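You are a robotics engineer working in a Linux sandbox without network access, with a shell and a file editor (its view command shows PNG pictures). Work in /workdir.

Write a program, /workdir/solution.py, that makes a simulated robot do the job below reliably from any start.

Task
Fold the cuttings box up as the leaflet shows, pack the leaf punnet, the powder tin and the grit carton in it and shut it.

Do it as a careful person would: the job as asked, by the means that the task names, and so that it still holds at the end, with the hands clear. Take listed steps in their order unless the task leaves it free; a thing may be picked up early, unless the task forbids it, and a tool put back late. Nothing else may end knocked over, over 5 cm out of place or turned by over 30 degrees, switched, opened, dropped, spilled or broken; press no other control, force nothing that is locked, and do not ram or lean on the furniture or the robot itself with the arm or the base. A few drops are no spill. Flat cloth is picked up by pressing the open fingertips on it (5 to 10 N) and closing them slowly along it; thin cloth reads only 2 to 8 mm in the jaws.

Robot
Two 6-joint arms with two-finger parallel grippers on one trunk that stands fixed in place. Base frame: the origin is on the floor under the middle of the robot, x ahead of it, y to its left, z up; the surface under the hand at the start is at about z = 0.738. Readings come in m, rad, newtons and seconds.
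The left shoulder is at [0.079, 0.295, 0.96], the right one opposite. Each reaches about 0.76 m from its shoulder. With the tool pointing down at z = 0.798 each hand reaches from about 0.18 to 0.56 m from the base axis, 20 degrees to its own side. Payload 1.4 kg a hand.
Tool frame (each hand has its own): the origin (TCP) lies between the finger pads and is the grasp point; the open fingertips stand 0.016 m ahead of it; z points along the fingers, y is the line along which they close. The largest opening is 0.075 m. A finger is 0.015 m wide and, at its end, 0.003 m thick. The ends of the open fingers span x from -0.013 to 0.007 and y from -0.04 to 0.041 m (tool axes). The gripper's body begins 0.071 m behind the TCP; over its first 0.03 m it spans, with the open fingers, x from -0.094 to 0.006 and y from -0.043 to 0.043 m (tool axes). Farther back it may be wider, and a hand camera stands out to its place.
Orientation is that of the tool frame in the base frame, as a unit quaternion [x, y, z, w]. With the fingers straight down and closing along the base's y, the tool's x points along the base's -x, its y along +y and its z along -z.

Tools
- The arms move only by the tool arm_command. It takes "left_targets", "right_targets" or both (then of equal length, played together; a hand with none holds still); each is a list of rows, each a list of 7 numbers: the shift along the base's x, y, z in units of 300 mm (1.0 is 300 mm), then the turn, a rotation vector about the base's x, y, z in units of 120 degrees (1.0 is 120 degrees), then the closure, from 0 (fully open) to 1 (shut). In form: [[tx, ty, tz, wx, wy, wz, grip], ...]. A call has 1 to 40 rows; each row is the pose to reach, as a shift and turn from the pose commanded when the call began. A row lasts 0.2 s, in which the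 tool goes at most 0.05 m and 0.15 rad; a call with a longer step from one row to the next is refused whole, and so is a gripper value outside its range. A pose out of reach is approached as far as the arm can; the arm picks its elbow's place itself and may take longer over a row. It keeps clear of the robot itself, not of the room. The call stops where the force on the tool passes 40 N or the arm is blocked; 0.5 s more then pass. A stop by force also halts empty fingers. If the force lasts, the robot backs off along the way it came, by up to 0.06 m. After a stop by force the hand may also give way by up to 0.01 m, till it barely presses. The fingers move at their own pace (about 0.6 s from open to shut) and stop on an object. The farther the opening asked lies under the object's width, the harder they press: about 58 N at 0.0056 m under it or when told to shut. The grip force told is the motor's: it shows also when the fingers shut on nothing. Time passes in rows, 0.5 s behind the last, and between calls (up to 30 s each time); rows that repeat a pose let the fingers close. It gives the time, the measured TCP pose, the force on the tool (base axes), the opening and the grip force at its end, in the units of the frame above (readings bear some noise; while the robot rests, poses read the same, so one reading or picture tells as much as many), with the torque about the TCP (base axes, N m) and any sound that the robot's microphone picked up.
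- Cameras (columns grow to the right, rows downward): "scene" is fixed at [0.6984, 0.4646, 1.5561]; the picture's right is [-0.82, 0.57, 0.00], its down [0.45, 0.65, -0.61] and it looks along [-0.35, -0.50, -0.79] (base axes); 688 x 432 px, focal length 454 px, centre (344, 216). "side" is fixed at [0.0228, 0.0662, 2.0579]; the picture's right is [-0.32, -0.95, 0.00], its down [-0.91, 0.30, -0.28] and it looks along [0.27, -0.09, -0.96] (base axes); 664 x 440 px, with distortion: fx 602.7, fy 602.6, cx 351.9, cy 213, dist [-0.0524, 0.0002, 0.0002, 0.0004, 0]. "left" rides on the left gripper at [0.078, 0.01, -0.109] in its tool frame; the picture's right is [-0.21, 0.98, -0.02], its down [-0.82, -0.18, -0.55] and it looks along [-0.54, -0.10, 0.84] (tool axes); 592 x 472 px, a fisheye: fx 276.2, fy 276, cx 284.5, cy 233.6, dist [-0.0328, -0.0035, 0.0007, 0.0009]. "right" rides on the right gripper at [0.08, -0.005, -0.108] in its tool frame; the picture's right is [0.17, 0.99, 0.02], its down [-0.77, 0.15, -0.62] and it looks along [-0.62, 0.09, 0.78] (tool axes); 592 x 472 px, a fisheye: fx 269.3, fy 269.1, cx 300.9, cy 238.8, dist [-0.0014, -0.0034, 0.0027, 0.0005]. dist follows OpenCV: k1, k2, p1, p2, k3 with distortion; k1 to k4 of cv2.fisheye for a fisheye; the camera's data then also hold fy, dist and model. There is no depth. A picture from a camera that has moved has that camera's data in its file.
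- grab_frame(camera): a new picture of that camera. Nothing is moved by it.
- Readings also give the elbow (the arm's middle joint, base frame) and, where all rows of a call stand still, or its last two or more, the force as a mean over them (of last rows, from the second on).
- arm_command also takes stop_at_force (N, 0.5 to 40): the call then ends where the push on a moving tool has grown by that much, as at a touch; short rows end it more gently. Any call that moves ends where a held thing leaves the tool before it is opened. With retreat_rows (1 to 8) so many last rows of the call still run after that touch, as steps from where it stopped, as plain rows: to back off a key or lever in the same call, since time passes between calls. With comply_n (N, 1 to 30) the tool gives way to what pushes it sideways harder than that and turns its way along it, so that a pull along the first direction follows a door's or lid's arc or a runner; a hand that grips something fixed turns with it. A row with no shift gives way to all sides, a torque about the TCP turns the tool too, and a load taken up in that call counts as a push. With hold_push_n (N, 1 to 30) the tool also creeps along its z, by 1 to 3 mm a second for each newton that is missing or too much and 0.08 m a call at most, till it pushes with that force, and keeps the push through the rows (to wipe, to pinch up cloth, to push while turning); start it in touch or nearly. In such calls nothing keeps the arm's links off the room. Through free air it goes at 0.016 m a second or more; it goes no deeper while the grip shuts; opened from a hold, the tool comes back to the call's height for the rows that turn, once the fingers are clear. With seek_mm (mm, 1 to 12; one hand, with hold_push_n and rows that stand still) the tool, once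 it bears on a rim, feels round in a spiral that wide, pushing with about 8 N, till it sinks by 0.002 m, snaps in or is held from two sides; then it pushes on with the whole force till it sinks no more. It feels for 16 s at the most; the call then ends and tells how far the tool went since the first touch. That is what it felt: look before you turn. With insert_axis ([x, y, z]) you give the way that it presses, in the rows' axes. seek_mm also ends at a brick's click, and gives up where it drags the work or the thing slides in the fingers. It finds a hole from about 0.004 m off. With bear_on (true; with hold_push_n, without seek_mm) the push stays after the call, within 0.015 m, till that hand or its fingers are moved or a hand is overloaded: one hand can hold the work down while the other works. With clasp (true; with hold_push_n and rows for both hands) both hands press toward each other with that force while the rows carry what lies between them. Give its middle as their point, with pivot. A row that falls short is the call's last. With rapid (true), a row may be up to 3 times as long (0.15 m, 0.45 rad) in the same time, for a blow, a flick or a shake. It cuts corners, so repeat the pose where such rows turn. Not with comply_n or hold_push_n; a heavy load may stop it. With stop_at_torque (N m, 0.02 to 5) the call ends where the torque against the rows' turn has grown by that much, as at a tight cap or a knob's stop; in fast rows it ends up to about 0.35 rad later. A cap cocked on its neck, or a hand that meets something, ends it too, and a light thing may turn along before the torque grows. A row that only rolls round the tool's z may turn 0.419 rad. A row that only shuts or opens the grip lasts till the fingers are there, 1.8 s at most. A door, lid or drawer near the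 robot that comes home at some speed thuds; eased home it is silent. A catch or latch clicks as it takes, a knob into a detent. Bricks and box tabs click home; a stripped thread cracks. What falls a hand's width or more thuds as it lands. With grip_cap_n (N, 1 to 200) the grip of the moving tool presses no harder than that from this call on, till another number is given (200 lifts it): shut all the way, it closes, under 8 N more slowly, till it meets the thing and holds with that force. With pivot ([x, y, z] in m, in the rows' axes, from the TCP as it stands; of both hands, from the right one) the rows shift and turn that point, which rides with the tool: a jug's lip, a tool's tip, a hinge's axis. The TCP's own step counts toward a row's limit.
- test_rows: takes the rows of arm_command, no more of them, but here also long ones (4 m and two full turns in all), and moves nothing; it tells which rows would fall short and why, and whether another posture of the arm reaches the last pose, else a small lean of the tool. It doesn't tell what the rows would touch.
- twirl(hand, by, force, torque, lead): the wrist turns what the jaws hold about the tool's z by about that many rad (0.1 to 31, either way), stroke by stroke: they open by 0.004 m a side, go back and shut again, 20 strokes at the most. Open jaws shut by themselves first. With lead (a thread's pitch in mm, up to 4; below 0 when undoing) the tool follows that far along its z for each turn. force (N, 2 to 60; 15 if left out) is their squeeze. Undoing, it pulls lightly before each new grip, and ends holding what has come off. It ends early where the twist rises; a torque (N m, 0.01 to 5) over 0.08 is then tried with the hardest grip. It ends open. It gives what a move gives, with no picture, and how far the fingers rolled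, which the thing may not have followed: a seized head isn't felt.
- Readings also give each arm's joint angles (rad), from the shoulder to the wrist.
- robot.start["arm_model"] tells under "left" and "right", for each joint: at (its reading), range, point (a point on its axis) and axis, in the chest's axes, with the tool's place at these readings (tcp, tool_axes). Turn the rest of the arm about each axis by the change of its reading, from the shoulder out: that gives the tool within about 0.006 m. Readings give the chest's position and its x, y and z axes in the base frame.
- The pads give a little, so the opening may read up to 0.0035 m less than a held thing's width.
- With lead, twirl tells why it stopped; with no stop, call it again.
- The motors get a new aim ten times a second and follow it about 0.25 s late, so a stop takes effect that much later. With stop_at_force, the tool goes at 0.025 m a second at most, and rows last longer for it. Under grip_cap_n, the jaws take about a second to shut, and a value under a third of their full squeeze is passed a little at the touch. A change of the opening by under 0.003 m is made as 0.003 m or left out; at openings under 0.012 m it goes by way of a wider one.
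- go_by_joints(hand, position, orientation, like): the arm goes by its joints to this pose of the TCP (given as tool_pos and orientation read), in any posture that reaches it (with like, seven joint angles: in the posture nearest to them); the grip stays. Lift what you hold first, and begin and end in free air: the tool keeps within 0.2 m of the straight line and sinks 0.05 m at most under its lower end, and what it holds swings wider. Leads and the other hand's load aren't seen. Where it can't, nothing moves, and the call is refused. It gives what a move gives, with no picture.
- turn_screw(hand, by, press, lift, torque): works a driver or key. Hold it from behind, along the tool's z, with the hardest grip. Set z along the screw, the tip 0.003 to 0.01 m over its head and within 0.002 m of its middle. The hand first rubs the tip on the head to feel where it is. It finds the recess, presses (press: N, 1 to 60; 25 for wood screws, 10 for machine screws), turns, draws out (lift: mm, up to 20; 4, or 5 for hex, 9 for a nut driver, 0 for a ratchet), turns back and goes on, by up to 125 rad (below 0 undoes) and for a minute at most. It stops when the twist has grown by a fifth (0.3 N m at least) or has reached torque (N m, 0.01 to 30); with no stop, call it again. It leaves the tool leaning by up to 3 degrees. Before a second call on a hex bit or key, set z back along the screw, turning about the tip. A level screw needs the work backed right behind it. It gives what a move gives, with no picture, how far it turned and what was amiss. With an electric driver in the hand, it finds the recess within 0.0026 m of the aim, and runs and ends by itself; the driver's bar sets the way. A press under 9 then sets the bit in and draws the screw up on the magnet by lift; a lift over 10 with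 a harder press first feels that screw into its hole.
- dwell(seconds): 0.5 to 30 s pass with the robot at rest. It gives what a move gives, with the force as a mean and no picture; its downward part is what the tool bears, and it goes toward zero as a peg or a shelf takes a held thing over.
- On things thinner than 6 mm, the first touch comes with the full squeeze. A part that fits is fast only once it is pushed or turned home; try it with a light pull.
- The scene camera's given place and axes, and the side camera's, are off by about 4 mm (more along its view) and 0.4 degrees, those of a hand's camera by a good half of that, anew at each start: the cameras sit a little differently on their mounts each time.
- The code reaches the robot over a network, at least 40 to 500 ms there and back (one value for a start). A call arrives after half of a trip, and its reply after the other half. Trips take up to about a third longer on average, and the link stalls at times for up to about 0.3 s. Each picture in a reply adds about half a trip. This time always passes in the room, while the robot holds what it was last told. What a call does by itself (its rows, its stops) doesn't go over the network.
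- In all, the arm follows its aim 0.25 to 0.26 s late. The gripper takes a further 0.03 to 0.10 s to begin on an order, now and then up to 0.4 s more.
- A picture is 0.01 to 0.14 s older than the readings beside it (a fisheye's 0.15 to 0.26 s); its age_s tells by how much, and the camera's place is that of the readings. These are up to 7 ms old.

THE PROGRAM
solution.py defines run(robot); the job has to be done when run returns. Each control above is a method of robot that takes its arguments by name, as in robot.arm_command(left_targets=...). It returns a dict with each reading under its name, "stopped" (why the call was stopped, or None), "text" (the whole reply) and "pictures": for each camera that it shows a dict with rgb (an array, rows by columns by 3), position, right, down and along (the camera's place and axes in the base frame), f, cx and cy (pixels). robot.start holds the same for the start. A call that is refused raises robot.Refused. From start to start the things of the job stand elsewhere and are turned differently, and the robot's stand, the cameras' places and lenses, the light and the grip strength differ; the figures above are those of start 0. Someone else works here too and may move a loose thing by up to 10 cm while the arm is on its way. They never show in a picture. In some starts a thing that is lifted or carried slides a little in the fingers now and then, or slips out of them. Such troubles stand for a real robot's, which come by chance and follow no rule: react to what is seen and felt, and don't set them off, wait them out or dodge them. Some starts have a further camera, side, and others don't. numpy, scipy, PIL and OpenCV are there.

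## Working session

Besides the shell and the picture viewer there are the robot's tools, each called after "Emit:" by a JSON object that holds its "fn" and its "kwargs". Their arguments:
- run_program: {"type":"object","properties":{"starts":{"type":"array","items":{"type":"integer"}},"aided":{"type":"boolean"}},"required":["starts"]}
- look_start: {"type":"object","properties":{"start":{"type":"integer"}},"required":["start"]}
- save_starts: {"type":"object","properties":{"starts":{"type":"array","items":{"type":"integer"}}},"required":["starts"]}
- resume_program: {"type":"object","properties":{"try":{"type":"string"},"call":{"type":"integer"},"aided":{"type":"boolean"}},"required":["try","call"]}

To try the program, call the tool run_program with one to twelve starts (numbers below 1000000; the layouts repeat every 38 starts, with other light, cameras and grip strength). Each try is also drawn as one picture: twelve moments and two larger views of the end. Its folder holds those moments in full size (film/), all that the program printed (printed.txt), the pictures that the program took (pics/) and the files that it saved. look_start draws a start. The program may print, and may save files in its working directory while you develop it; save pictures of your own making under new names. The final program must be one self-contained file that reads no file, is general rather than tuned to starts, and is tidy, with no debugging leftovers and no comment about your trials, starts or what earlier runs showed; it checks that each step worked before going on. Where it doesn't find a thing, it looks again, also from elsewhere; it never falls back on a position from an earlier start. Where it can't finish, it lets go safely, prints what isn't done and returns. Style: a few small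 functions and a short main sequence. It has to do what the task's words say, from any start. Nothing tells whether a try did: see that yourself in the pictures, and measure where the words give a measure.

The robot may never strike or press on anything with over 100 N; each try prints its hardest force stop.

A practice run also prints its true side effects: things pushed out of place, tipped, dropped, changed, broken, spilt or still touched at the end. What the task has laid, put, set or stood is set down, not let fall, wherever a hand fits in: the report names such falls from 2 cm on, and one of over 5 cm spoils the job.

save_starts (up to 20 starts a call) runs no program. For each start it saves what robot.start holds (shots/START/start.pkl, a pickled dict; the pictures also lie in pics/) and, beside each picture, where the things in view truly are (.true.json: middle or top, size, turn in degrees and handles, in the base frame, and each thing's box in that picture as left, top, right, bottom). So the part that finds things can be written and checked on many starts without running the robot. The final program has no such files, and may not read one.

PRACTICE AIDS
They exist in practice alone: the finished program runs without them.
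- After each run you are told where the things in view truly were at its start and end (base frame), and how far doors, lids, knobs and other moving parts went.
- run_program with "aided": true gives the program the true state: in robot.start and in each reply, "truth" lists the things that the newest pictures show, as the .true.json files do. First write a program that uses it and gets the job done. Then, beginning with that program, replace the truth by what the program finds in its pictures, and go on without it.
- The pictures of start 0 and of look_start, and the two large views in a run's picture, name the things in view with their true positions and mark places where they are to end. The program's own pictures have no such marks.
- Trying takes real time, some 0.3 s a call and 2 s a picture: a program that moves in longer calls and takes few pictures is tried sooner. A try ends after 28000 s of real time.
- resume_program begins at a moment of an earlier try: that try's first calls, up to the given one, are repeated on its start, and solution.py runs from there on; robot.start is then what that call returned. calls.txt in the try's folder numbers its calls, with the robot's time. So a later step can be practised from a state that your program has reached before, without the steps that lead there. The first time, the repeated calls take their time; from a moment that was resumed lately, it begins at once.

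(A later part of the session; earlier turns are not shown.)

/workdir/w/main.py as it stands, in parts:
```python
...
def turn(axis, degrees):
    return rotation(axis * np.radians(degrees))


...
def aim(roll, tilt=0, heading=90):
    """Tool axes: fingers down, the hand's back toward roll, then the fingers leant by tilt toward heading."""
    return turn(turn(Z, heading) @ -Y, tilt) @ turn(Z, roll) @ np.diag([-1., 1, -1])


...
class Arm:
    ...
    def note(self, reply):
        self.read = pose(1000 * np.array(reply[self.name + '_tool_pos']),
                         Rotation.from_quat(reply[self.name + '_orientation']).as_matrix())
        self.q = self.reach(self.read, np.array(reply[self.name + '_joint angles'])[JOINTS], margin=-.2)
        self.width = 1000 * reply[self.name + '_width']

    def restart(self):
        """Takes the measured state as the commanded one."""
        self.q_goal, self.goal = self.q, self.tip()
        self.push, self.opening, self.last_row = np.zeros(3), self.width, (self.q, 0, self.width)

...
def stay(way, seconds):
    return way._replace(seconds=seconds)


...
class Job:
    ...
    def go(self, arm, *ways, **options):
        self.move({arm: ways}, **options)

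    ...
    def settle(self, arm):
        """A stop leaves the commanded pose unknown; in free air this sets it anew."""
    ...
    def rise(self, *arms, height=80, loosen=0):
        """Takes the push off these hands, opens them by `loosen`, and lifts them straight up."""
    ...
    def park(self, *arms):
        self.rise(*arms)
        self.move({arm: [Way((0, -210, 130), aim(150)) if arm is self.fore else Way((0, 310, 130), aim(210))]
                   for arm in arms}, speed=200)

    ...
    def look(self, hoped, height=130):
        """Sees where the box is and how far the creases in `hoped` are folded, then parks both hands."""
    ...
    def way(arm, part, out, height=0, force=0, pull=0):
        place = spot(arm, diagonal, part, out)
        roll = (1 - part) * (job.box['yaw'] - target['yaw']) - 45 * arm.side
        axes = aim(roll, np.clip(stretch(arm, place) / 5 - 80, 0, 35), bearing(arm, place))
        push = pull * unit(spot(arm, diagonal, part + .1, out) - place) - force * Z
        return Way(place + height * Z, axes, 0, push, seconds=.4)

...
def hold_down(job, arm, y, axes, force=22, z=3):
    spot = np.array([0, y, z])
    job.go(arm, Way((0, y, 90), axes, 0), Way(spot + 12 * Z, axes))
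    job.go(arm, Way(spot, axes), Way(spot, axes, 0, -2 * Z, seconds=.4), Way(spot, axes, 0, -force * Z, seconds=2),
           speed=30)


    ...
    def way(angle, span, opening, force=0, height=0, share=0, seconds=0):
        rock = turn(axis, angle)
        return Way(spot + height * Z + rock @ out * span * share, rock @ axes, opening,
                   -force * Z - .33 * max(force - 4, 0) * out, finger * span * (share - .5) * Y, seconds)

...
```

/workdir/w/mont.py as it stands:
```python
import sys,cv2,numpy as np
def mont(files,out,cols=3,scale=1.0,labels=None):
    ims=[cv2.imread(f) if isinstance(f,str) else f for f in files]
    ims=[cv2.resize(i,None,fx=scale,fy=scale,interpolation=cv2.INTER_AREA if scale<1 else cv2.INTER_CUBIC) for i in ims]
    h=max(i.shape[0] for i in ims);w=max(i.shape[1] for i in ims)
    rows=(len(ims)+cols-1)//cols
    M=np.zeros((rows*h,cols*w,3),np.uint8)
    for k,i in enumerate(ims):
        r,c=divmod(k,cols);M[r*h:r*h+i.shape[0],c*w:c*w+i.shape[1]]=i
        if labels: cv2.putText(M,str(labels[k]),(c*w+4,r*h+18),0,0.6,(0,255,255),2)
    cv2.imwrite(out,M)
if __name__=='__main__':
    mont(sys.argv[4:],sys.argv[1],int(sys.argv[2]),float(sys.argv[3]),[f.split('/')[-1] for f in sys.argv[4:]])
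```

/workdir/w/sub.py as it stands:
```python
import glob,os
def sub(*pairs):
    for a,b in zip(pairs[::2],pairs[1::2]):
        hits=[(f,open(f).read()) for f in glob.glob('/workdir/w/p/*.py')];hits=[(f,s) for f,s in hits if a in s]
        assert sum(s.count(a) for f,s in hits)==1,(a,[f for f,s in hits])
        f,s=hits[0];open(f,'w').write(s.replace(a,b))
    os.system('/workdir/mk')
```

View /tmp/m.png

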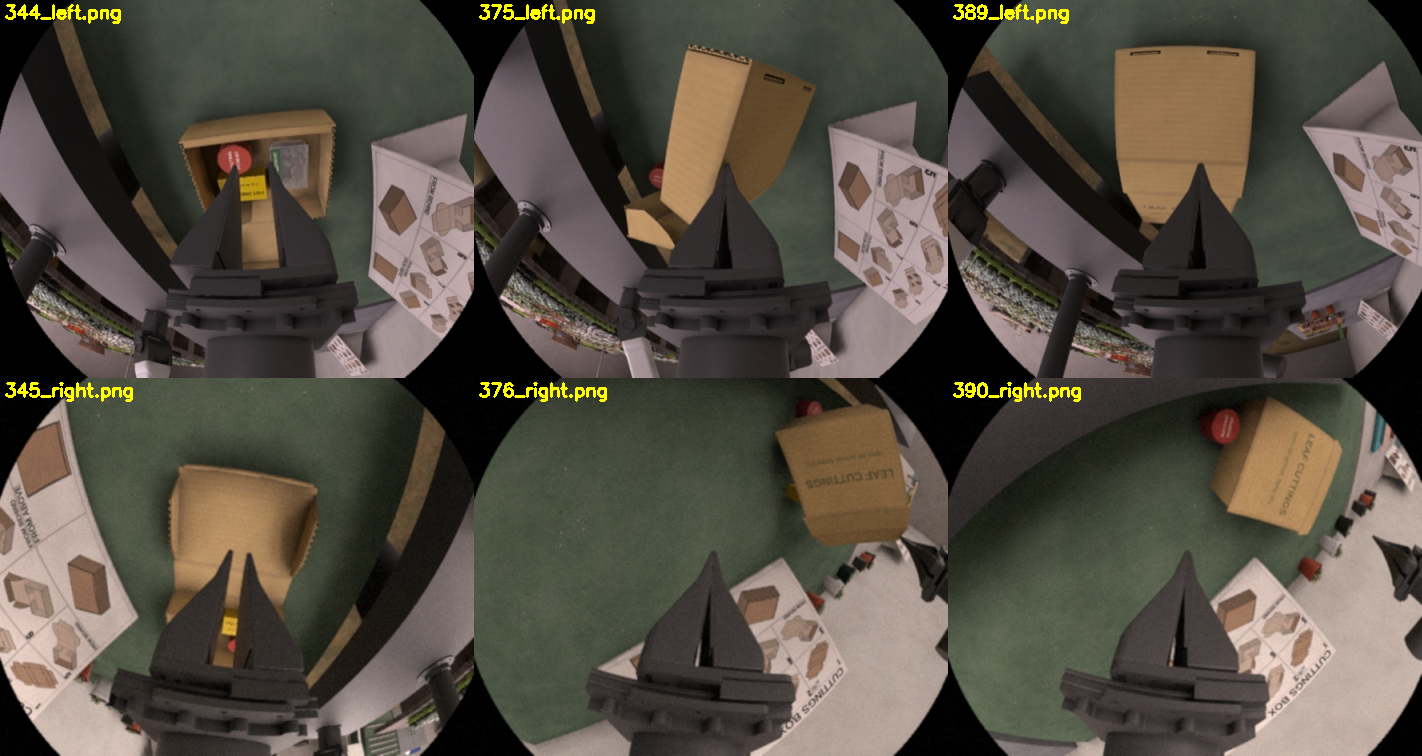

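Emit:
{"fn": "run_program", "kwargs": {"starts": [209,248,404], "aided": true}}

```text
start 209: the program ran to its end; ended at 968 s after 373 calls; force stops 0; side effects: none; picture: runs/079_start209/film.png
truly, at the start (base frame, m): cuttings box middle [0.524, -0.127, 0.743], turned 13.0 degrees; leaf punnet middle [0.335, 0.209, 0.753], turned 118.0 degrees; cuttings box inside top [0.523, -0.125, 0.745], turned 13.0 degrees; powder tin middle [0.44, -0.354, 0.753], turned -37.0 degrees; grit carton middle [0.527, 0.324, 0.752], turned 102.0 degrees; cuttings box left side middle [0.42, -0.152, 0.743], turned to -0.0 degrees (shut 90.0, open 0.0); cuttings box left lid wing middle [0.387, 0.033, 0.743], turned to 0.0 degrees (shut 90.0, open 0.0); cuttings box left back ear middle [0.398, -0.06, 0.743], turned to 0.0 degrees (shut 90.0, open 0.0); cuttings box lid flap middle [0.461, 0.135, 0.743], turned to 0.0 degrees (shut 90.0, open 0.0); cuttings box left front ear middle [0.442, -0.244, 0.743], turned to -0.0 degrees (shut 90.0, open 0.0); cuttings box lid middle [0.481, 0.052, 0.743], turned to 0.0 degrees (shut 90.0, open 0.0); cuttings box back wall middle [0.502, -0.035, 0.743], turned to -0.0 degrees (shut 90.0, open 0.0); cuttings box front wall middle [0.546, -0.219, 0.743], turned to -0.0 degrees (shut 90.0, open 0.0); cuttings box wall top middle [0.553, -0.247, 0.743], turned to -0.0 degrees (shut 90.0, open 0.0); cuttings box right lid wing middle [0.574, 0.077, 0.743], turned to 0.0 degrees (shut 90.0, open 0.0); cuttings box inner wall middle [0.559, -0.275, 0.743], turned to -0.0 degrees (shut 90.0, open 0.0)
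truly, at the end (base frame, m): cuttings box middle [0.378, -0.04, 0.744], turned 0.0 degrees; leaf punnet middle [0.31, 0.44, 0.753], turned 166.0 degrees; cuttings box inside top [0.378, -0.038, 0.745], turned 0.0 degrees; powder tin middle [0.37, -0.372, 0.753], turned -42.0 degrees; grit carton middle [0.378, 0.361, 0.752], turned 109.0 degrees; cuttings box lid flap middle [0.377, 0.214, 0.764], turned to 73.3 degrees (shut 90.0, open 0.0); cuttings box wall top middle [0.378, -0.106, 0.795], turned to 88.7 degrees (shut 90.0, open 0.0); cuttings box front wall middle [0.378, -0.109, 0.769], turned to 89.4 degrees (shut 90.0, open 0.0); cuttings box left lid wing middle [0.301, 0.147, 0.763], turned to 93.2 degrees (shut 90.0, open 0.0); cuttings box inner wall middle [0.378, -0.102, 0.769], turned to 90.5 degrees (shut 90.0, open 0.0); cuttings box right lid wing middle [0.457, 0.147, 0.762], turned to 81.8 degrees (shut 90.0, open 0.0); cuttings box lid middle [0.377, 0.144, 0.744], turned to 0.0 degrees (shut 90.0, open 0.0); cuttings box right front ear middle [0.43, -0.106, 0.769], turned to 89.6 degrees (shut 90.0, open 0.0); cuttings box left front ear middle [0.326, -0.106, 0.769], turned to 89.6 degrees (shut 90.0, open 0.0); cuttings box right side middle [0.459, -0.04, 0.769], turned to 89.9 degrees (shut 90.0, open 0.0); cuttings box left side middle [0.296, -0.04, 0.769], turned to 89.9 degrees (shut 90.0, open 0.0)
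truly, parts that move: cuttings box left side turns from 90 (shut) to 0 (open) degrees: -0 at the start, -0 to 153.5 on the way, 89.9 at the end; cuttings box left lid wing turns from 90 (shut) to 0 (open) degrees: 0 at the start, 0 to 172 on the way, 93.2 at the end; cuttings box left back ear turns from 90 (shut) to 0 (open) degrees: 0 at the start, -54.2 to 143 on the way, 83.8 at the end; cuttings box lid flap turns from 90 (shut) to 0 (open) degrees: 0 at the start, 0 to 134 on the way, 73.3 at the end; cuttings box left front ear turns from 90 (shut) to 0 (open) degrees: -0 at the start, -54.2 to 143.1 on the way, 89.6 at the end; cuttings box lid turns from 90 (shut) to 0 (open) degrees: 0 at the start, 0 to 1.5 on the way, 0 at the end; cuttings box back wall turns from 90 (shut) to 0 (open) degrees: -0 at the start, -2.1 to -0 on the way, -0 at the end; cuttings box front wall turns from 90 (shut) to 0 (open) degrees: -0 at the start, -0.1 to 90.5 on the way, 89.4 at the end
Stopped: the lid's wings and flap are not up. Not done: wings and flap up, packing, back wall up and lid shut.

start 248: the program ran to its end; ended at 868 s after 335 calls; force stops 0; side effects: none; picture: runs/079_start248/film.png
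truly, at the start (base frame, m): cuttings box middle [0.437, -0.011, 0.75], turned -21.0 degrees; leaf punnet middle [0.422, -0.291, 0.76], turned -7.0 degrees; cuttings box inside top [0.438, -0.01, 0.751], turned -21.0 degrees; powder tin middle [0.39, 0.407, 0.759], turned -155.0 degrees; grit carton middle [0.601, 0.292, 0.758], turned -93.0 degrees; cuttings box left front ear middle [0.303, -0.062, 0.75], turned to -0.0 degrees (shut 90.0, open 0.0); cuttings box wall top middle [0.393, -0.127, 0.75], turned to -0.0 degrees (shut 90.0, open 0.0); cuttings box front wall middle [0.403, -0.1, 0.75], turned to -0.0 degrees (shut 90.0, open 0.0); cuttings box inner wall middle [0.383, -0.154, 0.75], turned to -0.0 degrees (shut 90.0, open 0.0); cuttings box left lid wing middle [0.414, 0.198, 0.75], turned to 0.0 degrees (shut 90.0, open 0.0); cuttings box left side middle [0.337, 0.027, 0.75], turned to -0.0 degrees (shut 90.0, open 0.0); cuttings box left back ear middle [0.371, 0.115, 0.75], turned to 0.0 degrees (shut 90.0, open 0.0); cuttings box right front ear middle [0.503, -0.138, 0.75], turned to -0.0 degrees (shut 90.0, open 0.0); cuttings box lid middle [0.503, 0.161, 0.75], turned to 0.0 degrees (shut 90.0, open 0.0); cuttings box back wall middle [0.471, 0.077, 0.75], turned to -0.0 degrees (shut 90.0, open 0.0); cuttings box lid flap middle [0.533, 0.24, 0.75], turned to 0.0 degrees (shut 90.0, open 0.0)
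truly, at the end (base frame, m): cuttings box middle [0.398, -0.051, 0.75], turned -1.0 degrees; leaf punnet middle [0.432, -0.046, 0.763], turned 88.0 degrees; cuttings box inside top [0.398, -0.05, 0.751], turned -1.0 degrees; powder tin middle [0.363, -0.026, 0.762], turned 99.0 degrees; grit carton middle [0.363, -0.076, 0.761], turned 179.0 degrees; cuttings box wall top middle [0.397, -0.117, 0.801], turned to 87.2 degrees (shut 90.0, open 0.0); cuttings box front wall middle [0.397, -0.121, 0.776], turned to 89.4 degrees (shut 90.0, open 0.0); cuttings box left front ear middle [0.345, -0.116, 0.776], turned to 89.6 degrees (shut 90.0, open 0.0); cuttings box inner wall middle [0.397, -0.114, 0.776], turned to 92.0 degrees (shut 90.0, open 0.0); cuttings box lid flap middle [0.397, -0.109, 0.773], turned to 84.5 degrees (shut 90.0, open 0.0); cuttings box right front ear middle [0.45, -0.118, 0.776], turned to 89.6 degrees (shut 90.0, open 0.0); cuttings box lid middle [0.398, -0.044, 0.798], turned to 95.2 degrees (shut 90.0, open 0.0); cuttings box left side middle [0.317, -0.05, 0.776], turned to 89.8 degrees (shut 90.0, open 0.0); cuttings box left lid wing middle [0.321, -0.045, 0.778], turned to 90.1 degrees (shut 90.0, open 0.0); cuttings box right side middle [0.48, -0.053, 0.776], turned to 89.8 degrees (shut 90.0, open 0.0); cuttings box right lid wing middle [0.474, -0.047, 0.779], turned to 94.3 degrees (shut 90.0, open 0.0)
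truly, parts that move: cuttings box left front ear turns from 90 (shut) to 0 (open) degrees: -0 at the start, -60.6 to 142.7 on the way, 89.6 at the end; cuttings box wall top turns from 90 (shut) to 0 (open) degrees: -0 at the start, -0 to 97.6 on the way, 87.2 at the end; cuttings box front wall turns from 90 (shut) to 0 (open) degrees: -0 at the start, -0.1 to 90.5 on the way, 89.4 at the end; cuttings box inner wall turns from 90 (shut) to 0 (open) degrees: -0 at the start, -0.1 to 117.3 on the way, 92 at the end; cuttings box left lid wing turns from 90 (shut) to 0 (open) degrees: 0 at the start, 0 to 172 on the way, 90.1 at the end; cuttings box left side turns from 90 (shut) to 0 (open) degrees: -0 at the start, -0 to 155.4 on the way, 89.8 at the end; cuttings box left back ear turns from 90 (shut) to 0 (open) degrees: 0 at the start, -60.5 to 143.3 on the way, 89.5 at the end; cuttings box right front ear turns from 90 (shut) to 0 (open) degrees: -0 at the start, -70.9 to 143.5 on the way, 89.6 at the end
The box is folded, packed and shut.

start 404: the program ran to its end; ended at 1042 s after 338 calls; force stops 0; side effects: none; picture: runs/079_start404/film.png
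truly, at the start (base frame, m): cuttings box middle [0.343, 0.126, 0.75], turned -159.0 degrees; leaf punnet middle [0.354, -0.332, 0.758], turned 149.0 degrees; cuttings box inside top [0.343, 0.124, 0.752], turned -159.0 degrees; powder tin middle [0.538, 0.185, 0.76], turned 165.0 degrees; grit carton middle [0.333, 0.38, 0.759], turned -117.0 degrees; cuttings box right back ear middle [0.276, 0.0, 0.75], turned to 0.0 degrees (shut 90.0, open 0.0); cuttings box right lid wing middle [0.319, -0.084, 0.75], turned to 0.0 degrees (shut 90.0, open 0.0); cuttings box right side middle [0.243, 0.088, 0.75], turned to -0.0 degrees (shut 90.0, open 0.0); cuttings box back wall middle [0.376, 0.037, 0.75], turned to -0.0 degrees (shut 90.0, open 0.0); cuttings box lid middle [0.408, -0.047, 0.75], turned to -0.0 degrees (shut 90.0, open 0.0); cuttings box inner wall middle [0.289, 0.268, 0.75], turned to -0.0 degrees (shut 90.0, open 0.0); cuttings box wall top middle [0.299, 0.241, 0.75], turned to -0.0 degrees (shut 90.0, open 0.0); cuttings box front wall middle [0.309, 0.214, 0.75], turned to -0.0 degrees (shut 90.0, open 0.0); cuttings box left front ear middle [0.409, 0.252, 0.75], turned to -0.0 degrees (shut 90.0, open 0.0); cuttings box lid flap middle [0.438, -0.126, 0.75], turned to 0.0 degrees (shut 90.0, open 0.0); cuttings box right front ear middle [0.209, 0.177, 0.75], turned to -0.0 degrees (shut 90.0, open 0.0)
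truly, at the end (base frame, m): cuttings box middle [0.363, 0.035, 0.75], turned 178.0 degrees; leaf punnet middle [0.354, -0.332, 0.758], turned 149.0 degrees; cuttings box inside top [0.363, 0.034, 0.752], turned 178.0 degrees; powder tin middle [0.484, 0.356, 0.76], turned -174.0 degrees; grit carton middle [0.393, 0.408, 0.759], turned -115.0 degrees; cuttings box lid flap middle [0.355, -0.218, 0.77], turned to 74.6 degrees (shut 90.0, open 0.0); cuttings box wall top middle [0.366, 0.101, 0.801], turned to 88.0 degrees (shut 90.0, open 0.0); cuttings box front wall middle [0.366, 0.105, 0.776], turned to 89.4 degrees (shut 90.0, open 0.0); cuttings box inner wall middle [0.365, 0.098, 0.776], turned to 91.2 degrees (shut 90.0, open 0.0); cuttings box right lid wing middle [0.282, -0.149, 0.769], turned to 94.5 degrees (shut 90.0, open 0.0); cuttings box left lid wing middle [0.436, -0.154, 0.769], turned to 84.1 degrees (shut 90.0, open 0.0); cuttings box left front ear middle [0.418, 0.1, 0.776], turned to 89.6 degrees (shut 90.0, open 0.0); cuttings box lid middle [0.358, -0.149, 0.75], turned to 0.0 degrees (shut 90.0, open 0.0); cuttings box right front ear middle [0.313, 0.103, 0.776], turned to 89.6 degrees (shut 90.0, open 0.0); cuttings box left side middle [0.445, 0.033, 0.776], turned to 89.9 degrees (shut 90.0, open 0.0); cuttings box right side middle [0.282, 0.038, 0.776], turned to 89.9 degrees (shut 90.0, open 0.0)
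truly, parts that move: cuttings box right back ear turns from 90 (shut) to 0 (open) degrees: 0 at the start, -55.1 to 142.7 on the way, 83.9 at the end; cuttings box right lid wing turns from 90 (shut) to 0 (open) degrees: 0 at the start, 0 to 172 on the way, 94.5 at the end; cuttings box right side turns from 90 (shut) to 0 (open) degrees: -0 at the start, -0 to 153.8 on the way, 89.9 at the end; cuttings box back wall turns from 90 (shut) to 0 (open) degrees: -0 at the start, -1.8 to -0 on the way, -0 at the end; cuttings box lid turns from 90 (shut) to 0 (open) degrees: -0 at the start, -0 to 1.3 on the way, 0 at the end; cuttings box inner wall turns from 90 (shut) to 0 (open) degrees: -0 at the start, -0 to 111.6 on the way, 91.2 at the end; cuttings box wall top turns from 90 (shut) to 0 (open) degrees: -0 at the start, -0 to 97.6 on the way, 88 at the end; cuttings box front wall turns from 90 (shut) to 0 (open) degrees: -0 at the start, -0.1 to 90.5 on the way, 89.4 at the end
Stopped: the lid's wings and flap are not up. Not done: wings and flap up, packing, back wall up and lid shut.
```

```bash
cd /workdir && ./sm 079; grep -n "STEP" runs/079_start209/log.txt runs/079_start404/log.txt
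```

```text
start209 layin@0:spppp[33 set_aside:719  stopped in row 6 (left hand): the held thing left the tool; the commanded pose is now the]ppppddL sides@130:L ears@161:LL front@197:L wings@233:LLLLLLLL END Stopped: the lid's wings and flap are not up. Not done: 
start248 layin@0:sppppdL sides@96:L ears@127:LL front@163:L wings@200:L packi@240:ppppppL back@297:L END The box is folded, packed and shut.
start404 layin@0:sppppdL sides@96:L ears@127:LL front@163:L wings@199:LLLLLLLL END Stopped: the lid's wings and flap are not up. Not done: 
runs/079_start209/log.txt:1:STEP 0 laying out the blank
runs/079_start209/log.txt:102:STEP 130 sides up
runs/079_start209/log.txt:133:STEP 161 ears in
runs/079_start209/log.txt:168:STEP 197 front wall up and locked
runs/079_start209/log.txt:204:STEP 233 wings and flap up
runs/079_start404/log.txt:1:STEP 0 laying out the blank
runs/079_start404/log.txt:70:STEP 96 sides up
runs/079_start404/log.txt:101:STEP 127 ears in
runs/079_start404/log.txt:136:STEP 163 front wall up and locked
runs/079_start404/log.txt:172:STEP 199 wings and flap up
```

```bash
cd /workdir && ./lq 079_start209 233 305; echo; ./lq 079_start404 212 255 | grep -v nip
```

```text
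LOOK 233 err: front=92(89) top=87(89) inner=93(90) side-=94(90)
STEP 233 wings and flap up
234 nip K[100 200 12] off[2 1 0] w55.2
235 nip K[96 200 2] w44.0
236 nip K[96 200 9] off[-3 0 -2] w43 | wing+=19
237 nip K[95 200 12] off[-4 0 -3] w42 | wing+=27
238 nip K[100 200 73] w55 | wing+=10
239 nip K[-100 200 12] off[2 0 -1] w55.2
240 nip K[-96 200 2] off[5 -2 -3] w48 | x=379 y=-44
241 nip K[-96 200 4] off[6 -2 -3] w48 | wing-=6
242 nip K[-96 200 9] off[7 -1 -4] w47 | wing-=20
243 nip K[-95 200 12] off[9 0 -7] w46 | y=-45 wing-=29
244 nip K[-100 200 73] off[1 3 -1] w54 | y=-44 wing-=11
245 nip K[0 271 12] off[2 0 -1] w54.8
246 nip K[0 267 2] off[3 0 -1] w47 | y=-42
247 nip K[0 267 9] off[2 -2 -1] w46 | flap=19
248 nip K[0 266 12] off[2 -3 -2] w46 | flap=28
249 nip K[0 272 73] off[0 2 -1] w54 | flap=11
250 act K[0 300 100] off[-2 2 -1] w54.8
251 hold_down F[0 130 15] off[2 -3 0] w0.0
252 hold_down F[0 130 3] off[2 -7 -6] w0.0
253 swing K[-106 203 17] w48.8
254 swing K[-58 203 39] off[-1 0 3] w49 | wing-=84
255 swing K[-22 203 15] off[20 7 -5] w48.8
256 swing K[-67 203 65] off[0 -2 0] w48 | wing-=83
257 swing K[-67 203 80] w48.8
258 swing K[106 203 17] off[4 1 -2] w48.8
259 swing K[59 203 40] off[11 1 -3] w49 | wing+=59
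260 swing K[23 203 16] off[-5 3 -2] w48 | wing+=172
261 swing K[68 203 66] off[3 0 1] w48 | wing+=93
262 swing K[68 203 80] off[1 0 3] w48.8
263 act K[0 310 100] off[1 2 -1] w48.8
264 swing K[0 276 17] off[1 1 -2] w48.8
265 swing K[0 235 38] off[1 4 2] w49 | flap=71
266 swing K[0 207 34] off[1 -4 -1] w49 | flap=134
267 swing K[0 253 61] off[-2 0 1] w48 | flap=73
268 swing K[0 253 80] off[-2 0 1] w48.8
LOOK 274 err: top=87(89) inner=93(90) side-=94(90)
275 act K[0 300 100] w0.0
276 hold_down F[0 130 15] off[2 1 -5] w0.0
277 hold_down F[0 130 3] off[3 -4 -7] w0.0
278 swing K[-71 203 49] off[3 1 0] w48.0
279 swing K[-58 203 39] off[18 1 -2] w48 | wing-=119
280 swing K[-22 203 15] off[34 9 -4] w47 | wing-=84
281 swing K[-67 203 65] off[-2 0 4] w48 | wing-=82
282 swing K[-67 203 80] off[-1 1 2] w48.0
LOOK 288 err: top=87(89) inner=93(90) side-=94(90)
289 act K[0 300 100] w0.4
290 hold_down F[0 130 15] w0.0
291 hold_down F[0 130 3] off[3 -6 -7] w0 | y=-42
292 swing K[-72 203 49] off[2 -2 -2] w48.4
293 swing K[-58 203 39] off[16 2 -4] w48 | y=-41 wing-=118
294 swing K[-22 203 15] off[33 8 -4] w48 | wing-=84
295 swing K[-67 203 65] off[1 -1 2] w48.4
296 swing K[-67 203 80] w48.4
LOOK 302 err: top=87(89) inner=93(90) side-=94(90)
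303 act K[0 300 100] off[0 2 0] w0.0
304 hold_down F[0 130 15] off[1 1 -2] w0.0
305 hold_down F[0 130 3] off[2 -4 -6] w0.0

215 act K[0 300 100] w55.5
216 hold_down F[0 130 15] off[2 0 -1] w0.0
217 hold_down F[0 130 3] off[3 -3 -7] w0.0
218 swing K[-106 203 17] off[2 1 -1] w49.4
219 swing K[-58 203 39] off[-1 0 2] w47 | wing-=82
220 swing K[-22 203 15] off[14 4 -2] w46 | wing-=172
221 swing K[-67 203 65] w46 | wing-=84
222 swing K[-67 203 80] w46.7
223 swing K[106 203 17] off[4 1 -1] w46.7
224 swing K[59 203 40] off[17 2 -4] w47 | wing+=55
225 swing K[23 203 16] off[-3 3 -3] w46 | wing+=172
226 swing K[68 203 66] w46 | wing+=94
227 swing K[68 203 80] w46.7
228 act K[0 310 100] w46.7
229 swing K[0 276 17] off[2 -1 -1] w46.7
230 swing K[0 235 38] off[2 1 2] w47 | flap=75
231 swing K[0 207 34] off[2 -4 -1] w47 | flap=134
232 swing K[0 253 61] w46 | y=37 flap=75
233 swing K[0 253 80] w46.7
LOOK 239 err: inner=93(91)
240 act K[0 300 100] w0.0
241 hold_down F[0 130 15] off[1 -1 -2] w0.0
242 hold_down F[0 130 3] off[4 -4 -8] w0.0
243 swing K[-70 203 49] off[3 -1 -1] w48.3
244 swing K[-58 203 39] off[20 2 -6] w48 | wing-=122
245 swing K[-22 203 15] off[34 10 -5] w48 | wing-=96
246 swing K[-67 203 65] w48 | wing-=82
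247 swing K[-67 203 80] off[-1 0 2] w48.3
LOOK 253 err: inner=93(91) flap=77(75) wing+=93(94)
254 act K[0 300 100] w0.0
255 hold_down F[0 130 15] off[2 0 -1] w0.0
```

```bash
cd /workdir && ls runs/079_start209/film runs/079_start404/film; for d in runs/07[3569]_*; do echo -n "$d "; grep -A60 "STEP.*wings" $d/log.txt | grep "swing" | sed -n 3p | cut -c1-150; done
```

```text
runs/079_start209/film:
00_0s.png
01_38s.png
02_75s.png
03_111s.png
04_161s.png
05_229s.png
06_289s.png
07_410s.png
08_566s.png
09_706s.png
10_827s.png
11_968s.png

runs/079_start404/film:
00_0s.png
01_40s.png
02_79s.png
03_123s.png
04_178s.png
05_259s.png
06_329s.png
07_461s.png
08_643s.png
09_800s.png
10_938s.png
11_1042s.png
runs/073_start16 231 624s swing:909 Kl at[-22 203 15] off[12 4 -1] w49.0 | wing-=172
runs/073_start17 253 738s swing:909 Kr at[-22 203 15] off[10 4 -2] w48.8 | wing-=172
runs/073_start18 221 627s swing:909 Kl at[-22 203 15] off[10 4 -3] w48.5 | wing-=172
runs/073_start19 274 772s swing:909 Kl at[-22 203 15] off[12 4 -1] w49.2 | wing-=172
runs/073_start30 232 645s swing:909 Kr at[-22 203 15] off[12 4 -2] w46.8 | wing-=172
runs/073_start35 244 714s swing:909 Kl at[-22 203 15] off[11 4 -2] w49.0 | wing-=172
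runs/075_start20 221 603s swing:929 Kl at[-22 203 15] off[12 3 -2] w46.7 | wing-=172
runs/075_start25 233 686s swing:929 Kr at[-22 203 15] off[9 3 -1] w48.8 | wing-=172
runs/075_start29 223 627s swing:929 Kr at[-22 203 15] off[10 2 -3] w49.0 | wing-=172
runs/075_start31 242 630s swing:929 Kl at[-22 203 15] off[9 3 -3] w46.8 | wing-=172
runs/075_start32 252 753s swing:929 Kr at[-22 203 15] off[10 2 -3] w48.6 | wing-=172
runs/075_start33 236 657s swing:929 Kl at[-22 203 15] off[9 2 -3] w48.5 | wing-=172
runs/076_start21 233 628s swing:929 Kl at[-22 203 15] off[10 3 -2] w48.7 | wing-=172
runs/076_start22 231 685s swing:929 Kr at[-22 203 15] off[9 4 -3] w46.8 | wing-=172
runs/076_start28 245 656s swing:929 Kr at[-22 203 15] off[12 3 -2] w48.8 | wing-=172
runs/076_start34 218 588s swing:929 Kr at[-22 203 15] off[14 4 -3] w49.0 | wing-=172
runs/076_start36 223 663s swing:929 Kl at[-22 203 15] off[7 3 -2] w48.8 | wing-=172
runs/076_start37 208 598s swing:929 Kr at[-22 203 15] off[9 4 -3] w48.5 | wing-=172
runs/079_start209 255 672s swing:929 Kl at[-22 203 15] off[20 7 -5] w48.8 | 
runs/079_start248 221 599s swing:929 Kl at[-22 203 15] off[9 3 -2] w48.9 | wing-=172
runs/079_start404 220 696s swing:929 Kr at[-22 203 15] off[14 4 -2] w46.7 | wing-=172
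```

```bash
cd /workdir && sed -n 158,260p runs/078_start248/calls.txt | awk '{printf "%s:%s%s ", $1,$2,($4=="arm_command"?"":"("substr($4,1,4)")")}'; echo; ./lq 079_start248 163 200; for d in runs/07[69]_*; do echo -n "${d##*_} "; grep -A40 "STEP.*sides" $d/log.txt | grep "swing" | sed -n '2p;4p;8p;10p' | sed -E 's/.*off/off/; s/ w[0-9.]+ \|//; s/ ear[^ ]*//g' | tr '\n' ';'; echo; done; ls runs/078_start248/pics | tail -36 | grep png | tr '\n' ' '
```

```text
158:392.0 159:396.1 160:396.1(grab) 161:396.3(grab) 162:397.9 163:400.4 164:404.1 165:408.5 166:413.4 167:418.2 168:423.1 169:427.3 170:431.1 171:434.6 172:436.8 173:439.4 174:444.2 175:448.9 176:455.1 177:458.5 178:461.3 179:464.9 180:466.8 181:468.0 182:469.2 183:470.5 184:473.1 185:475.7 186:478.4 187:481.0 188:483.6 189:486.2 190:489.7 191:492.7 192:496.8 193:496.9(grab) 194:497.1(grab) 195:498.7 196:501.1 197:505.0 198:508.4 199:511.5 200:515.2 201:517.0 202:518.7 203:520.0 204:521.7 205:524.4 206:527.5 207:530.2 208:532.8 209:535.4 210:538.1 211:542.0 212:545.0 213:548.9 214:549.0(grab) 215:549.1(grab) 216:550.7 217:553.4 218:557.2 219:560.7 220:563.7 221:567.4 222:569.4 223:570.6 224:571.9 225:573.1 226:576.2 227:579.3 228:582.5 229:585.1 230:587.7 231:590.4 232:593.8 233:596.9 234:600.8 235:600.9(grab) 236:601.1(grab) 237:602.7 238:605.2 239:609.1 240:612.5 241:615.5 242:619.2 243:621.0 244:622.2 245:623.5 246:624.7 247:627.3 248:630.5 249:633.1 250:635.7 251:638.5 252:641.3 253:644.5 254:647.6 255:651.5 256:651.6(grab) 257:651.9(grab) 258:653.6 259:656.2 260:660.0 
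LOOK 163 err: side-=94(90)
STEP 163 front wall up and locked
164 nip F[0 -153 11] off[1 1 -2] w60.7
165 nip F[0 -149 2] off[0 1 -3] w52 | y=-49
166 nip F[0 -148 10] off[-1 2 -3] w51 | x=400 top=7 inner=13
167 nip F[0 -147 15] off[-1 3 -4] w51 | top=8 inner=22
168 nip F[0 -145 18] off[-2 11 -6] w50 | x=402 y=-41 inner=28
169 nip F[0 -153 73] w60 | x=401 top=1 inner=11
170 hold_down K[0 40 15] off[2 -1 -2] w0.0
171 hold_down K[0 40 3] off[8 3 -4] w0 | x=402 y=-42
172 lift_front F[0 -173 24] w42.0
173 lift_front F[0 -148 31] off[1 4 3] w42 | front=6 top=4 inner=15
174 lift_front F[0 -44 85] off[-1 3 2] w42 | front=90 top=6 inner=17
175 lift_front F[0 -27 57] off[-2 0 -4] w41 | y=-41 front=87 top=94 inner=25
176 lift_front F[0 -28 41] off[-2 -2 5] w41 | y=-42 top=97 inner=34
177 lift_front F[0 -32 125] w42 | front=50 top=56 inner=16
178 lock_front F[0 -148 50] w50.0
179 lock_front F[0 -59 56] off[1 2 -1] w50 | front=81
180 lock_front F[0 -55 47] off[1 5 -2] w39 | front=86 top=77 inner=20
181 lock_front F[0 -54 40] off[1 7 -3] w36 | front=89 top=90 inner=26
182 lock_front F[0 -55 31] off[0 7 -2] w36 | top=98 inner=34
183 lock_front F[0 -61 21] off[-1 6 -3] w38 | inner=53
184 lock_front F[0 -65 18] off[-1 6 0] w29 | front=90 top=93 inner=65
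185 lock_front F[0 -69 17] off[-1 6 3] w12 | top=67 inner=112
186 lock_front F[0 -66 17] off[-2 4 3] w8 | top=62 inner=117
187 lock_front F[0 -66 17] off[-2 3 0] w9 | top=72 inner=108
188 lock_front F[0 -66 17] off[-2 3 -3] w9 | top=80 inner=100 !! heard: click, click
189 lock_front F[0 -66 17] off[-1 3 1] w9.0
190 lock_front F[0 -66 80] w28 | front=90 inner=99
191 act K[0 40 80] off[0 -2 1] w0.0
192 act K[0 310 130] off[2 1 1] w0.0
193 hold_down F[0 -64 67] off[2 0 -2] w0.0
194 hold_down F[0 -64 55] off[2 4 -5] w0 | front=90 top=88 inner=91
LOOK 200 err: inner=93(91) side-=94(90)
STEP 200 wings and flap up
start21 off[-1 -1 2] side-=79;off[11 -2 -6] side-=158;off[9 -1 -1] side+=68;off[-4 -2 -1] x=379 side+=152;
start22 off[-2 0 2] x=377 side-=80;off[11 -1 -6] yaw=180 side-=159;off[8 -2 -1] y=47 yaw=179 side+=68;off[-5 -3 -3] side+=155;
start28 off[0 -1 3] x=409 side-=83;off[9 -1 -7] side-=158;off[4 -2 0] side+=73;off[-4 -2 -1] side+=152;
start34 off[-1 -1 2] yaw=-180 side-=81;off[9 -3 -6] side-=158;off[2 0 0] x=403 side+=75;off[-6 -2 -1] side+=152;
start36 off[-1 1 3] side-=79;off[14 0 -6] y=-48 side-=159;off[6 -2 2] side+=74;off[-5 -3 -3] x=376;
start37 off[-2 -1 3] side-=78;off[10 -2 -6] x=376 yaw=-180 side-=158;off[6 -1 -1] x=377 yaw=180 side+=71;off[-5 -2 -3] side+=155;
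start209 off[-1 -1 2] side-=81;off[9 -3 -6] x=375 yaw=-0 side-=158;off[9 -1 -1] x=376 y=-47 yaw=1 side+=66;off[-8 -2 -1] side+=154;
start248 off[-2 0 2] side-=81;off[10 -1 -6] x=400 side-=159;off[3 0 1] x=401 side+=75;off[-7 -2 -3] side+=155;
start404 off[-3 -1 2] yaw=179 side-=77;off[9 -2 -5] side-=153;off[2 -1 0] yaw=178 side+=78;off[-3 -2 -3] x=363 side+=154;
197_right.png 198_left.png 234_right.png 235_left.png 257_right.png 258_left.png 280_right.png 281_left.png 302_right.png 303_left.png 325_right.png 326_left.png 347_right.png 348_left.png 369_right.png 370_left.png 391_right.png 392_left.png 
```

```bash
cd /workdir && python - <<'E'
import cv2,sys
sys.path.insert(0,'w')
from mont import mont
d='runs/078_start248/pics/'
fs=['197_right','234_right','257_right','391_right']
ims=[cv2.imread(d+f+'.png')[40:330,150:450] for f in fs]
mont(ims,'/tmp/m.png',2,2,fs)
E
```

```text
(no output)
```

View /tmp/m.png

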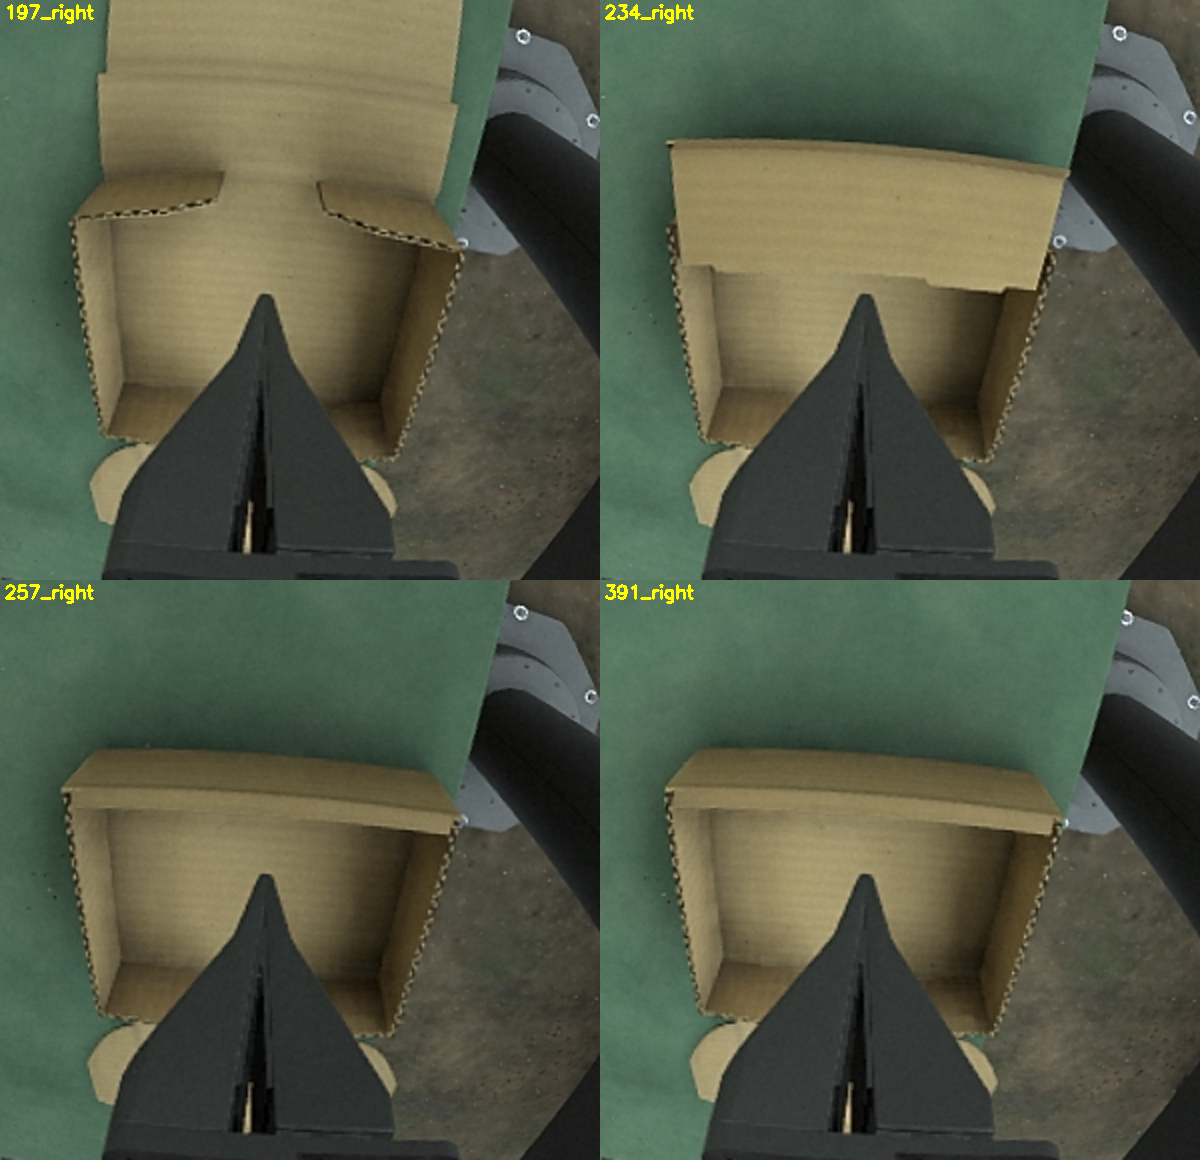

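```bash
cd /workdir/w && python - <<'E'
from sub import sub
sub('''    def under(fold, effort=0, bite=0, off=0, height=0):
        return way(turn(axis, fold) @ edge - 11 * tilt @ Z + off * out + height * Z,
                   turn(axis, fold) @ (effort * moment / length * Z - bite * out))

    def behind(fold, effort):
        return way(turn(axis, fold) @ (edge - 11 * out), effort * moment / (length - 11) * turn(axis, fold) @ Z)
''','''    def strain(fold):
        return np.clip((fold - max(first, 10)) / 40, 0, 1)

    def under(fold, bite=0, off=0, height=0):
        return way(turn(axis, fold) @ edge - 11 * tilt @ Z + off * out + height * Z,
                   0 * Z if off else turn(axis, fold) @ (strain(fold) * moment / length * Z - bite * out))

    def behind(fold, effort):
        lift = turn(axis, fold)
        return way(lift @ (edge - 16 * out), effort * moment / (length - 16) * lift @ (Z - .1 * out))
''','''stay(under(low + 1, .2, 4.5), .6), under(middle, .7, 4.5),
           under(high, .9, 2), under(upright, 1), speed=30)
    job.go(arm, *(behind(fold, 1.1) for fold in range(100, angle - 10, 20)), stay(behind(angle, last), 1),
''','''stay(under(low + 1, 4.5), .6), under(middle, 4.5),
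           under(high, 2), under(upright), speed=30)
    job.go(arm, *(behind(fold, 1.1 * strain(fold)) for fold in range(100, angle - 10, 20)), stay(behind(angle, last), 1),
''','''    def act():
        if job.box['front'] + job.box['top'] + job.box['inner'] < 7:
''','''    def press_top():
        job.park(job.rear)
        hold_down(job, job.fore, -64, aim(120), 24, z=55)
        job.rise(job.fore, height=110)

    def act():
        if job.box['front'] > 62:
            press_top()
            if job.clicks >= 2:
                return
        if job.box['front'] + job.box['top'] + job.box['inner'] < 7:
''','''            job.park(job.rear)
            hold_down(job, job.fore, -64, aim(120), 24, z=55)

    locked''','''            press_top()

    locked''')
E
cat >> dev.py <<'E'
def adopt(hoped,then=None):
    def do(job):
        for a in job.arms: a.note(job.robot.start);a.sent=a.read;a.restart();job.settle(a)
        job.look(hoped)
        if then: then(job)
    return do
WINGS={('wing',-1):93,('wing',1):93,'flap':77};FRONT={'front':90,'top':87,'inner':93}
E
cd .. && ./sol "6,6,'079_start404/st/239',dev.adopt(dev.WINGS)"
```

```text
(no output)
```

Emit:
{"fn": "resume_program", "kwargs": {"try": "078_start404", "call": 294, "aided": true}}

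```text
start 404: the program ran to its end; ended at 1015 s after 46 calls; force stops 0; side effects: none; picture: runs/080_start404/film.png
truly, at the start (base frame, m): cuttings box middle [0.343, 0.126, 0.75], turned -159.0 degrees; leaf punnet middle [0.354, -0.332, 0.758], turned 149.0 degrees; cuttings box inside top [0.343, 0.124, 0.752], turned -159.0 degrees; powder tin middle [0.538, 0.185, 0.76], turned 165.0 degrees; grit carton middle [0.333, 0.38, 0.759], turned -117.0 degrees; cuttings box right back ear middle [0.276, 0.0, 0.75], turned to 0.0 degrees (shut 90.0, open 0.0); cuttings box right lid wing middle [0.319, -0.084, 0.75], turned to 0.0 degrees (shut 90.0, open 0.0); cuttings box right side middle [0.243, 0.088, 0.75], turned to -0.0 degrees (shut 90.0, open 0.0); cuttings box back wall middle [0.376, 0.037, 0.75], turned to -0.0 degrees (shut 90.0, open 0.0); cuttings box lid middle [0.408, -0.047, 0.75], turned to -0.0 degrees (shut 90.0, open 0.0); cuttings box inner wall middle [0.289, 0.268, 0.75], turned to -0.0 degrees (shut 90.0, open 0.0); cuttings box wall top middle [0.299, 0.241, 0.75], turned to -0.0 degrees (shut 90.0, open 0.0); cuttings box front wall middle [0.309, 0.214, 0.75], turned to -0.0 degrees (shut 90.0, open 0.0); cuttings box left front ear middle [0.409, 0.252, 0.75], turned to -0.0 degrees (shut 90.0, open 0.0); cuttings box lid flap middle [0.438, -0.126, 0.75], turned to 0.0 degrees (shut 90.0, open 0.0); cuttings box right front ear middle [0.209, 0.177, 0.75], turned to -0.0 degrees (shut 90.0, open 0.0)
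truly, at the end (base frame, m): cuttings box middle [0.361, 0.043, 0.75], turned 179.0 degrees; leaf punnet middle [0.396, 0.043, 0.761], turned -90.0 degrees; powder tin middle [0.326, 0.067, 0.763], turned 88.0 degrees; grit carton middle [0.33, 0.017, 0.762], turned 179.0 degrees; cuttings box wall top middle [0.362, 0.109, 0.801], turned to 87.0 degrees (shut 90.0, open 0.0); cuttings box front wall middle [0.362, 0.112, 0.776], turned to 89.4 degrees (shut 90.0, open 0.0); cuttings box inner wall middle [0.362, 0.105, 0.776], turned to 92.2 degrees (shut 90.0, open 0.0); cuttings box right front ear middle [0.31, 0.109, 0.776], turned to 89.6 degrees (shut 90.0, open 0.0); cuttings box left front ear middle [0.414, 0.108, 0.776], turned to 89.6 degrees (shut 90.0, open 0.0); cuttings box lid flap middle [0.362, 0.101, 0.775], turned to 85.3 degrees (shut 90.0, open 0.0); cuttings box lid middle [0.361, 0.036, 0.799], turned to 94.4 degrees (shut 90.0, open 0.0); cuttings box right side middle [0.28, 0.044, 0.776], turned to 89.7 degrees (shut 90.0, open 0.0); cuttings box right lid wing middle [0.284, 0.039, 0.779], turned to 90.3 degrees (shut 90.0, open 0.0); cuttings box left side middle [0.443, 0.042, 0.776], turned to 89.7 degrees (shut 90.0, open 0.0); cuttings box left lid wing middle [0.436, 0.037, 0.78], turned to 95.3 degrees (shut 90.0, open 0.0); cuttings box back wall middle [0.36, -0.027, 0.776], turned to 87.7 degrees (shut 90.0, open 0.0)
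truly, parts that move: cuttings box right back ear turns from 90 (shut) to 0 (open) degrees: 0 at the start, -55.2 to 142.7 on the way, 89.5 at the end; cuttings box right lid wing turns from 90 (shut) to 0 (open) degrees: 0 at the start, 0 to 172 on the way, 90.3 at the end; cuttings box right side turns from 90 (shut) to 0 (open) degrees: -0 at the start, -0 to 153.8 on the way, 89.7 at the end; cuttings box back wall turns from 90 (shut) to 0 (open) degrees: -0 at the start, -1.2 to 90.5 on the way, 87.7 at the end; cuttings box lid turns from 90 (shut) to 0 (open) degrees: -0 at the start, -3.1 to 94.6 on the way, 94.4 at the end; cuttings box inner wall turns from 90 (shut) to 0 (open) degrees: -0 at the start, -0 to 112 on the way, 92.2 at the end; cuttings box wall top turns from 90 (shut) to 0 (open) degrees: -0 at the start, -0 to 97.5 on the way, 87 at the end; cuttings box front wall turns from 90 (shut) to 0 (open) degrees: -0 at the start, -0.1 to 90.5 on the way, 89.4 at the end
The box is folded, packed and shut.
```

```bash
cd /workdir; sed -n 288,296p runs/078_start404/calls.txt | tr '\n' ';'; d=$(ls runs | tail -1); echo $d; W=200 ./lq $d 0 400
```

```text
288 873.9 s arm_command;289 877.3 s arm_command;290 877.9 s grab_frame;291 879.8 s arm_command;292 883.8 s arm_command;293 884.2 s grab_frame;294 885.0 s grab_frame;295 887.2 s arm_command;296 890.0 s arm_command;080_start404
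240 settle left [-0 -0  0.2] | None
241 settle right [ 0 -0  0. ] | None
LOOK 247 err: inner=93(91) flap=63(74) wing+=99(94) wing-=102(96)
STEP 247 back wall up and lid shut
248 start_back_wall F[-38 -66 32] w30.4
249 start_back_wall F[-38 -66 32] off[0 0 -5] w9 | x=363 y=37 inner=92
250 start_back_wall K[75 199 28] off[2 0 -1] w26.2
251 start_back_wall K[75 199 28] off[2 0 -2] w2 | wing+=90
252 start_back_wall K[75 103 130] off[7 15 -2] w2 | x=360 y=36 yaw=178 front=90 lid=-3 tilt=4
253 start_back_wall K[75 103 130] off[6 15 -2] w2.3
254 start_back_wall K[75 157 141] w20 | x=362 y=34 yaw=180 front=90 lid=-1 tilt=0
255 start_back_wall K[90 300 160] w20 | back=20
256 start_back_wall F[-38 -66 70] off[1 3 1] w23.9
257 raise_back_wall K[0 302 55] w56.2
258 raise_back_wall F[0 -85 40] off[2 -1 0] w0.0
259 raise_back_wall F[0 -72 40] off[1 -2 -3] w0 K[0 156 35] off[0 0 2] w56 | x=361 y=41 yaw=179 top=87 back=33 lid=15
260 raise_back_wall F[0 -72 40] off[0 -1 -3] w0 K[0 104 56] w56 | x=362 back=67 lid=19
261 raise_back_wall F[0 -72 40] off[1 0 -2] w0 K[0 66 67] off[0 -1 -4] w56 | y=39 back=90 lid=25
262 raise_back_wall F[0 -72 40] off[1 0 -2] w0 K[0 53 56] off[1 1 -2] w56 | lid=51
263 tuck_lid K[0 52 57] off[0 2 -4] w56 | lid=56
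264 tuck_lid F[0 -18 144] w39 | x=361 y=40
265 tuck_lid F[0 -33 131] off[0 -2 -1] w39 K[0 58 62] off[1 1 -5] w56 | y=45 back=89 lid=50
266 tuck_lid F[0 -33 113] off[0 0 -2] w39 K[0 58 62] off[1 0 -4] w56 | back=85 lid=60 flap=93
267 tuck_lid F[0 -32 95] off[0 6 0] w40 K[0 58 62] off[2 -1 -3] w56 | x=362 y=41 back=84 lid=65 flap=108
268 tuck_lid F[0 -37 86] off[0 6 -3] w40 K[0 58 62] off[2 -1 -3] w56 | y=40 back=85 lid=71
269 tuck_lid F[0 -42 75] off[0 4 -7] w40 K[0 58 62] off[2 -1 -3] w56 | back=86 lid=81 flap=98
270 tuck_lid F[0 -50 69] off[-1 2 -6] w52 K[0 58 62] off[2 -1 -3] w56 | lid=84 flap=93
271 tuck_lid F[0 -45 74] off[1 -2 -4] w40 K[0 58 62] off[2 -1 -3] w56 | y=41 lid=86
272 tuck_lid F[0 -47 56] off[-1 -1 -5] w40 K[0 58 62] off[3 -3 0] w56 | y=40 back=88 lid=95 flap=85
273 tuck_lid F[0 -47 56] off[-1 -1 -5] w40 K[0 58 62] off[3 -3 0] w56.2
274 tuck_lid K[0 120 110] w62.3
275 tuck_lid K[0 120 110] w62.3
276 tuck_lid K[0 310 130] w62.3
277 tuck_lid F[0 -50 95] w46 | y=43
LOOK 283 err: lid=90(94) flap=69(85) wing+=99(90) wing-=102(95)
284 shut F[0 -210 130] w0 K[0 310 130] w0.0
285 shut F[6 -277 130] w0 K[-4 363 130] w0.0
END The box is folded, packed and shut.
```

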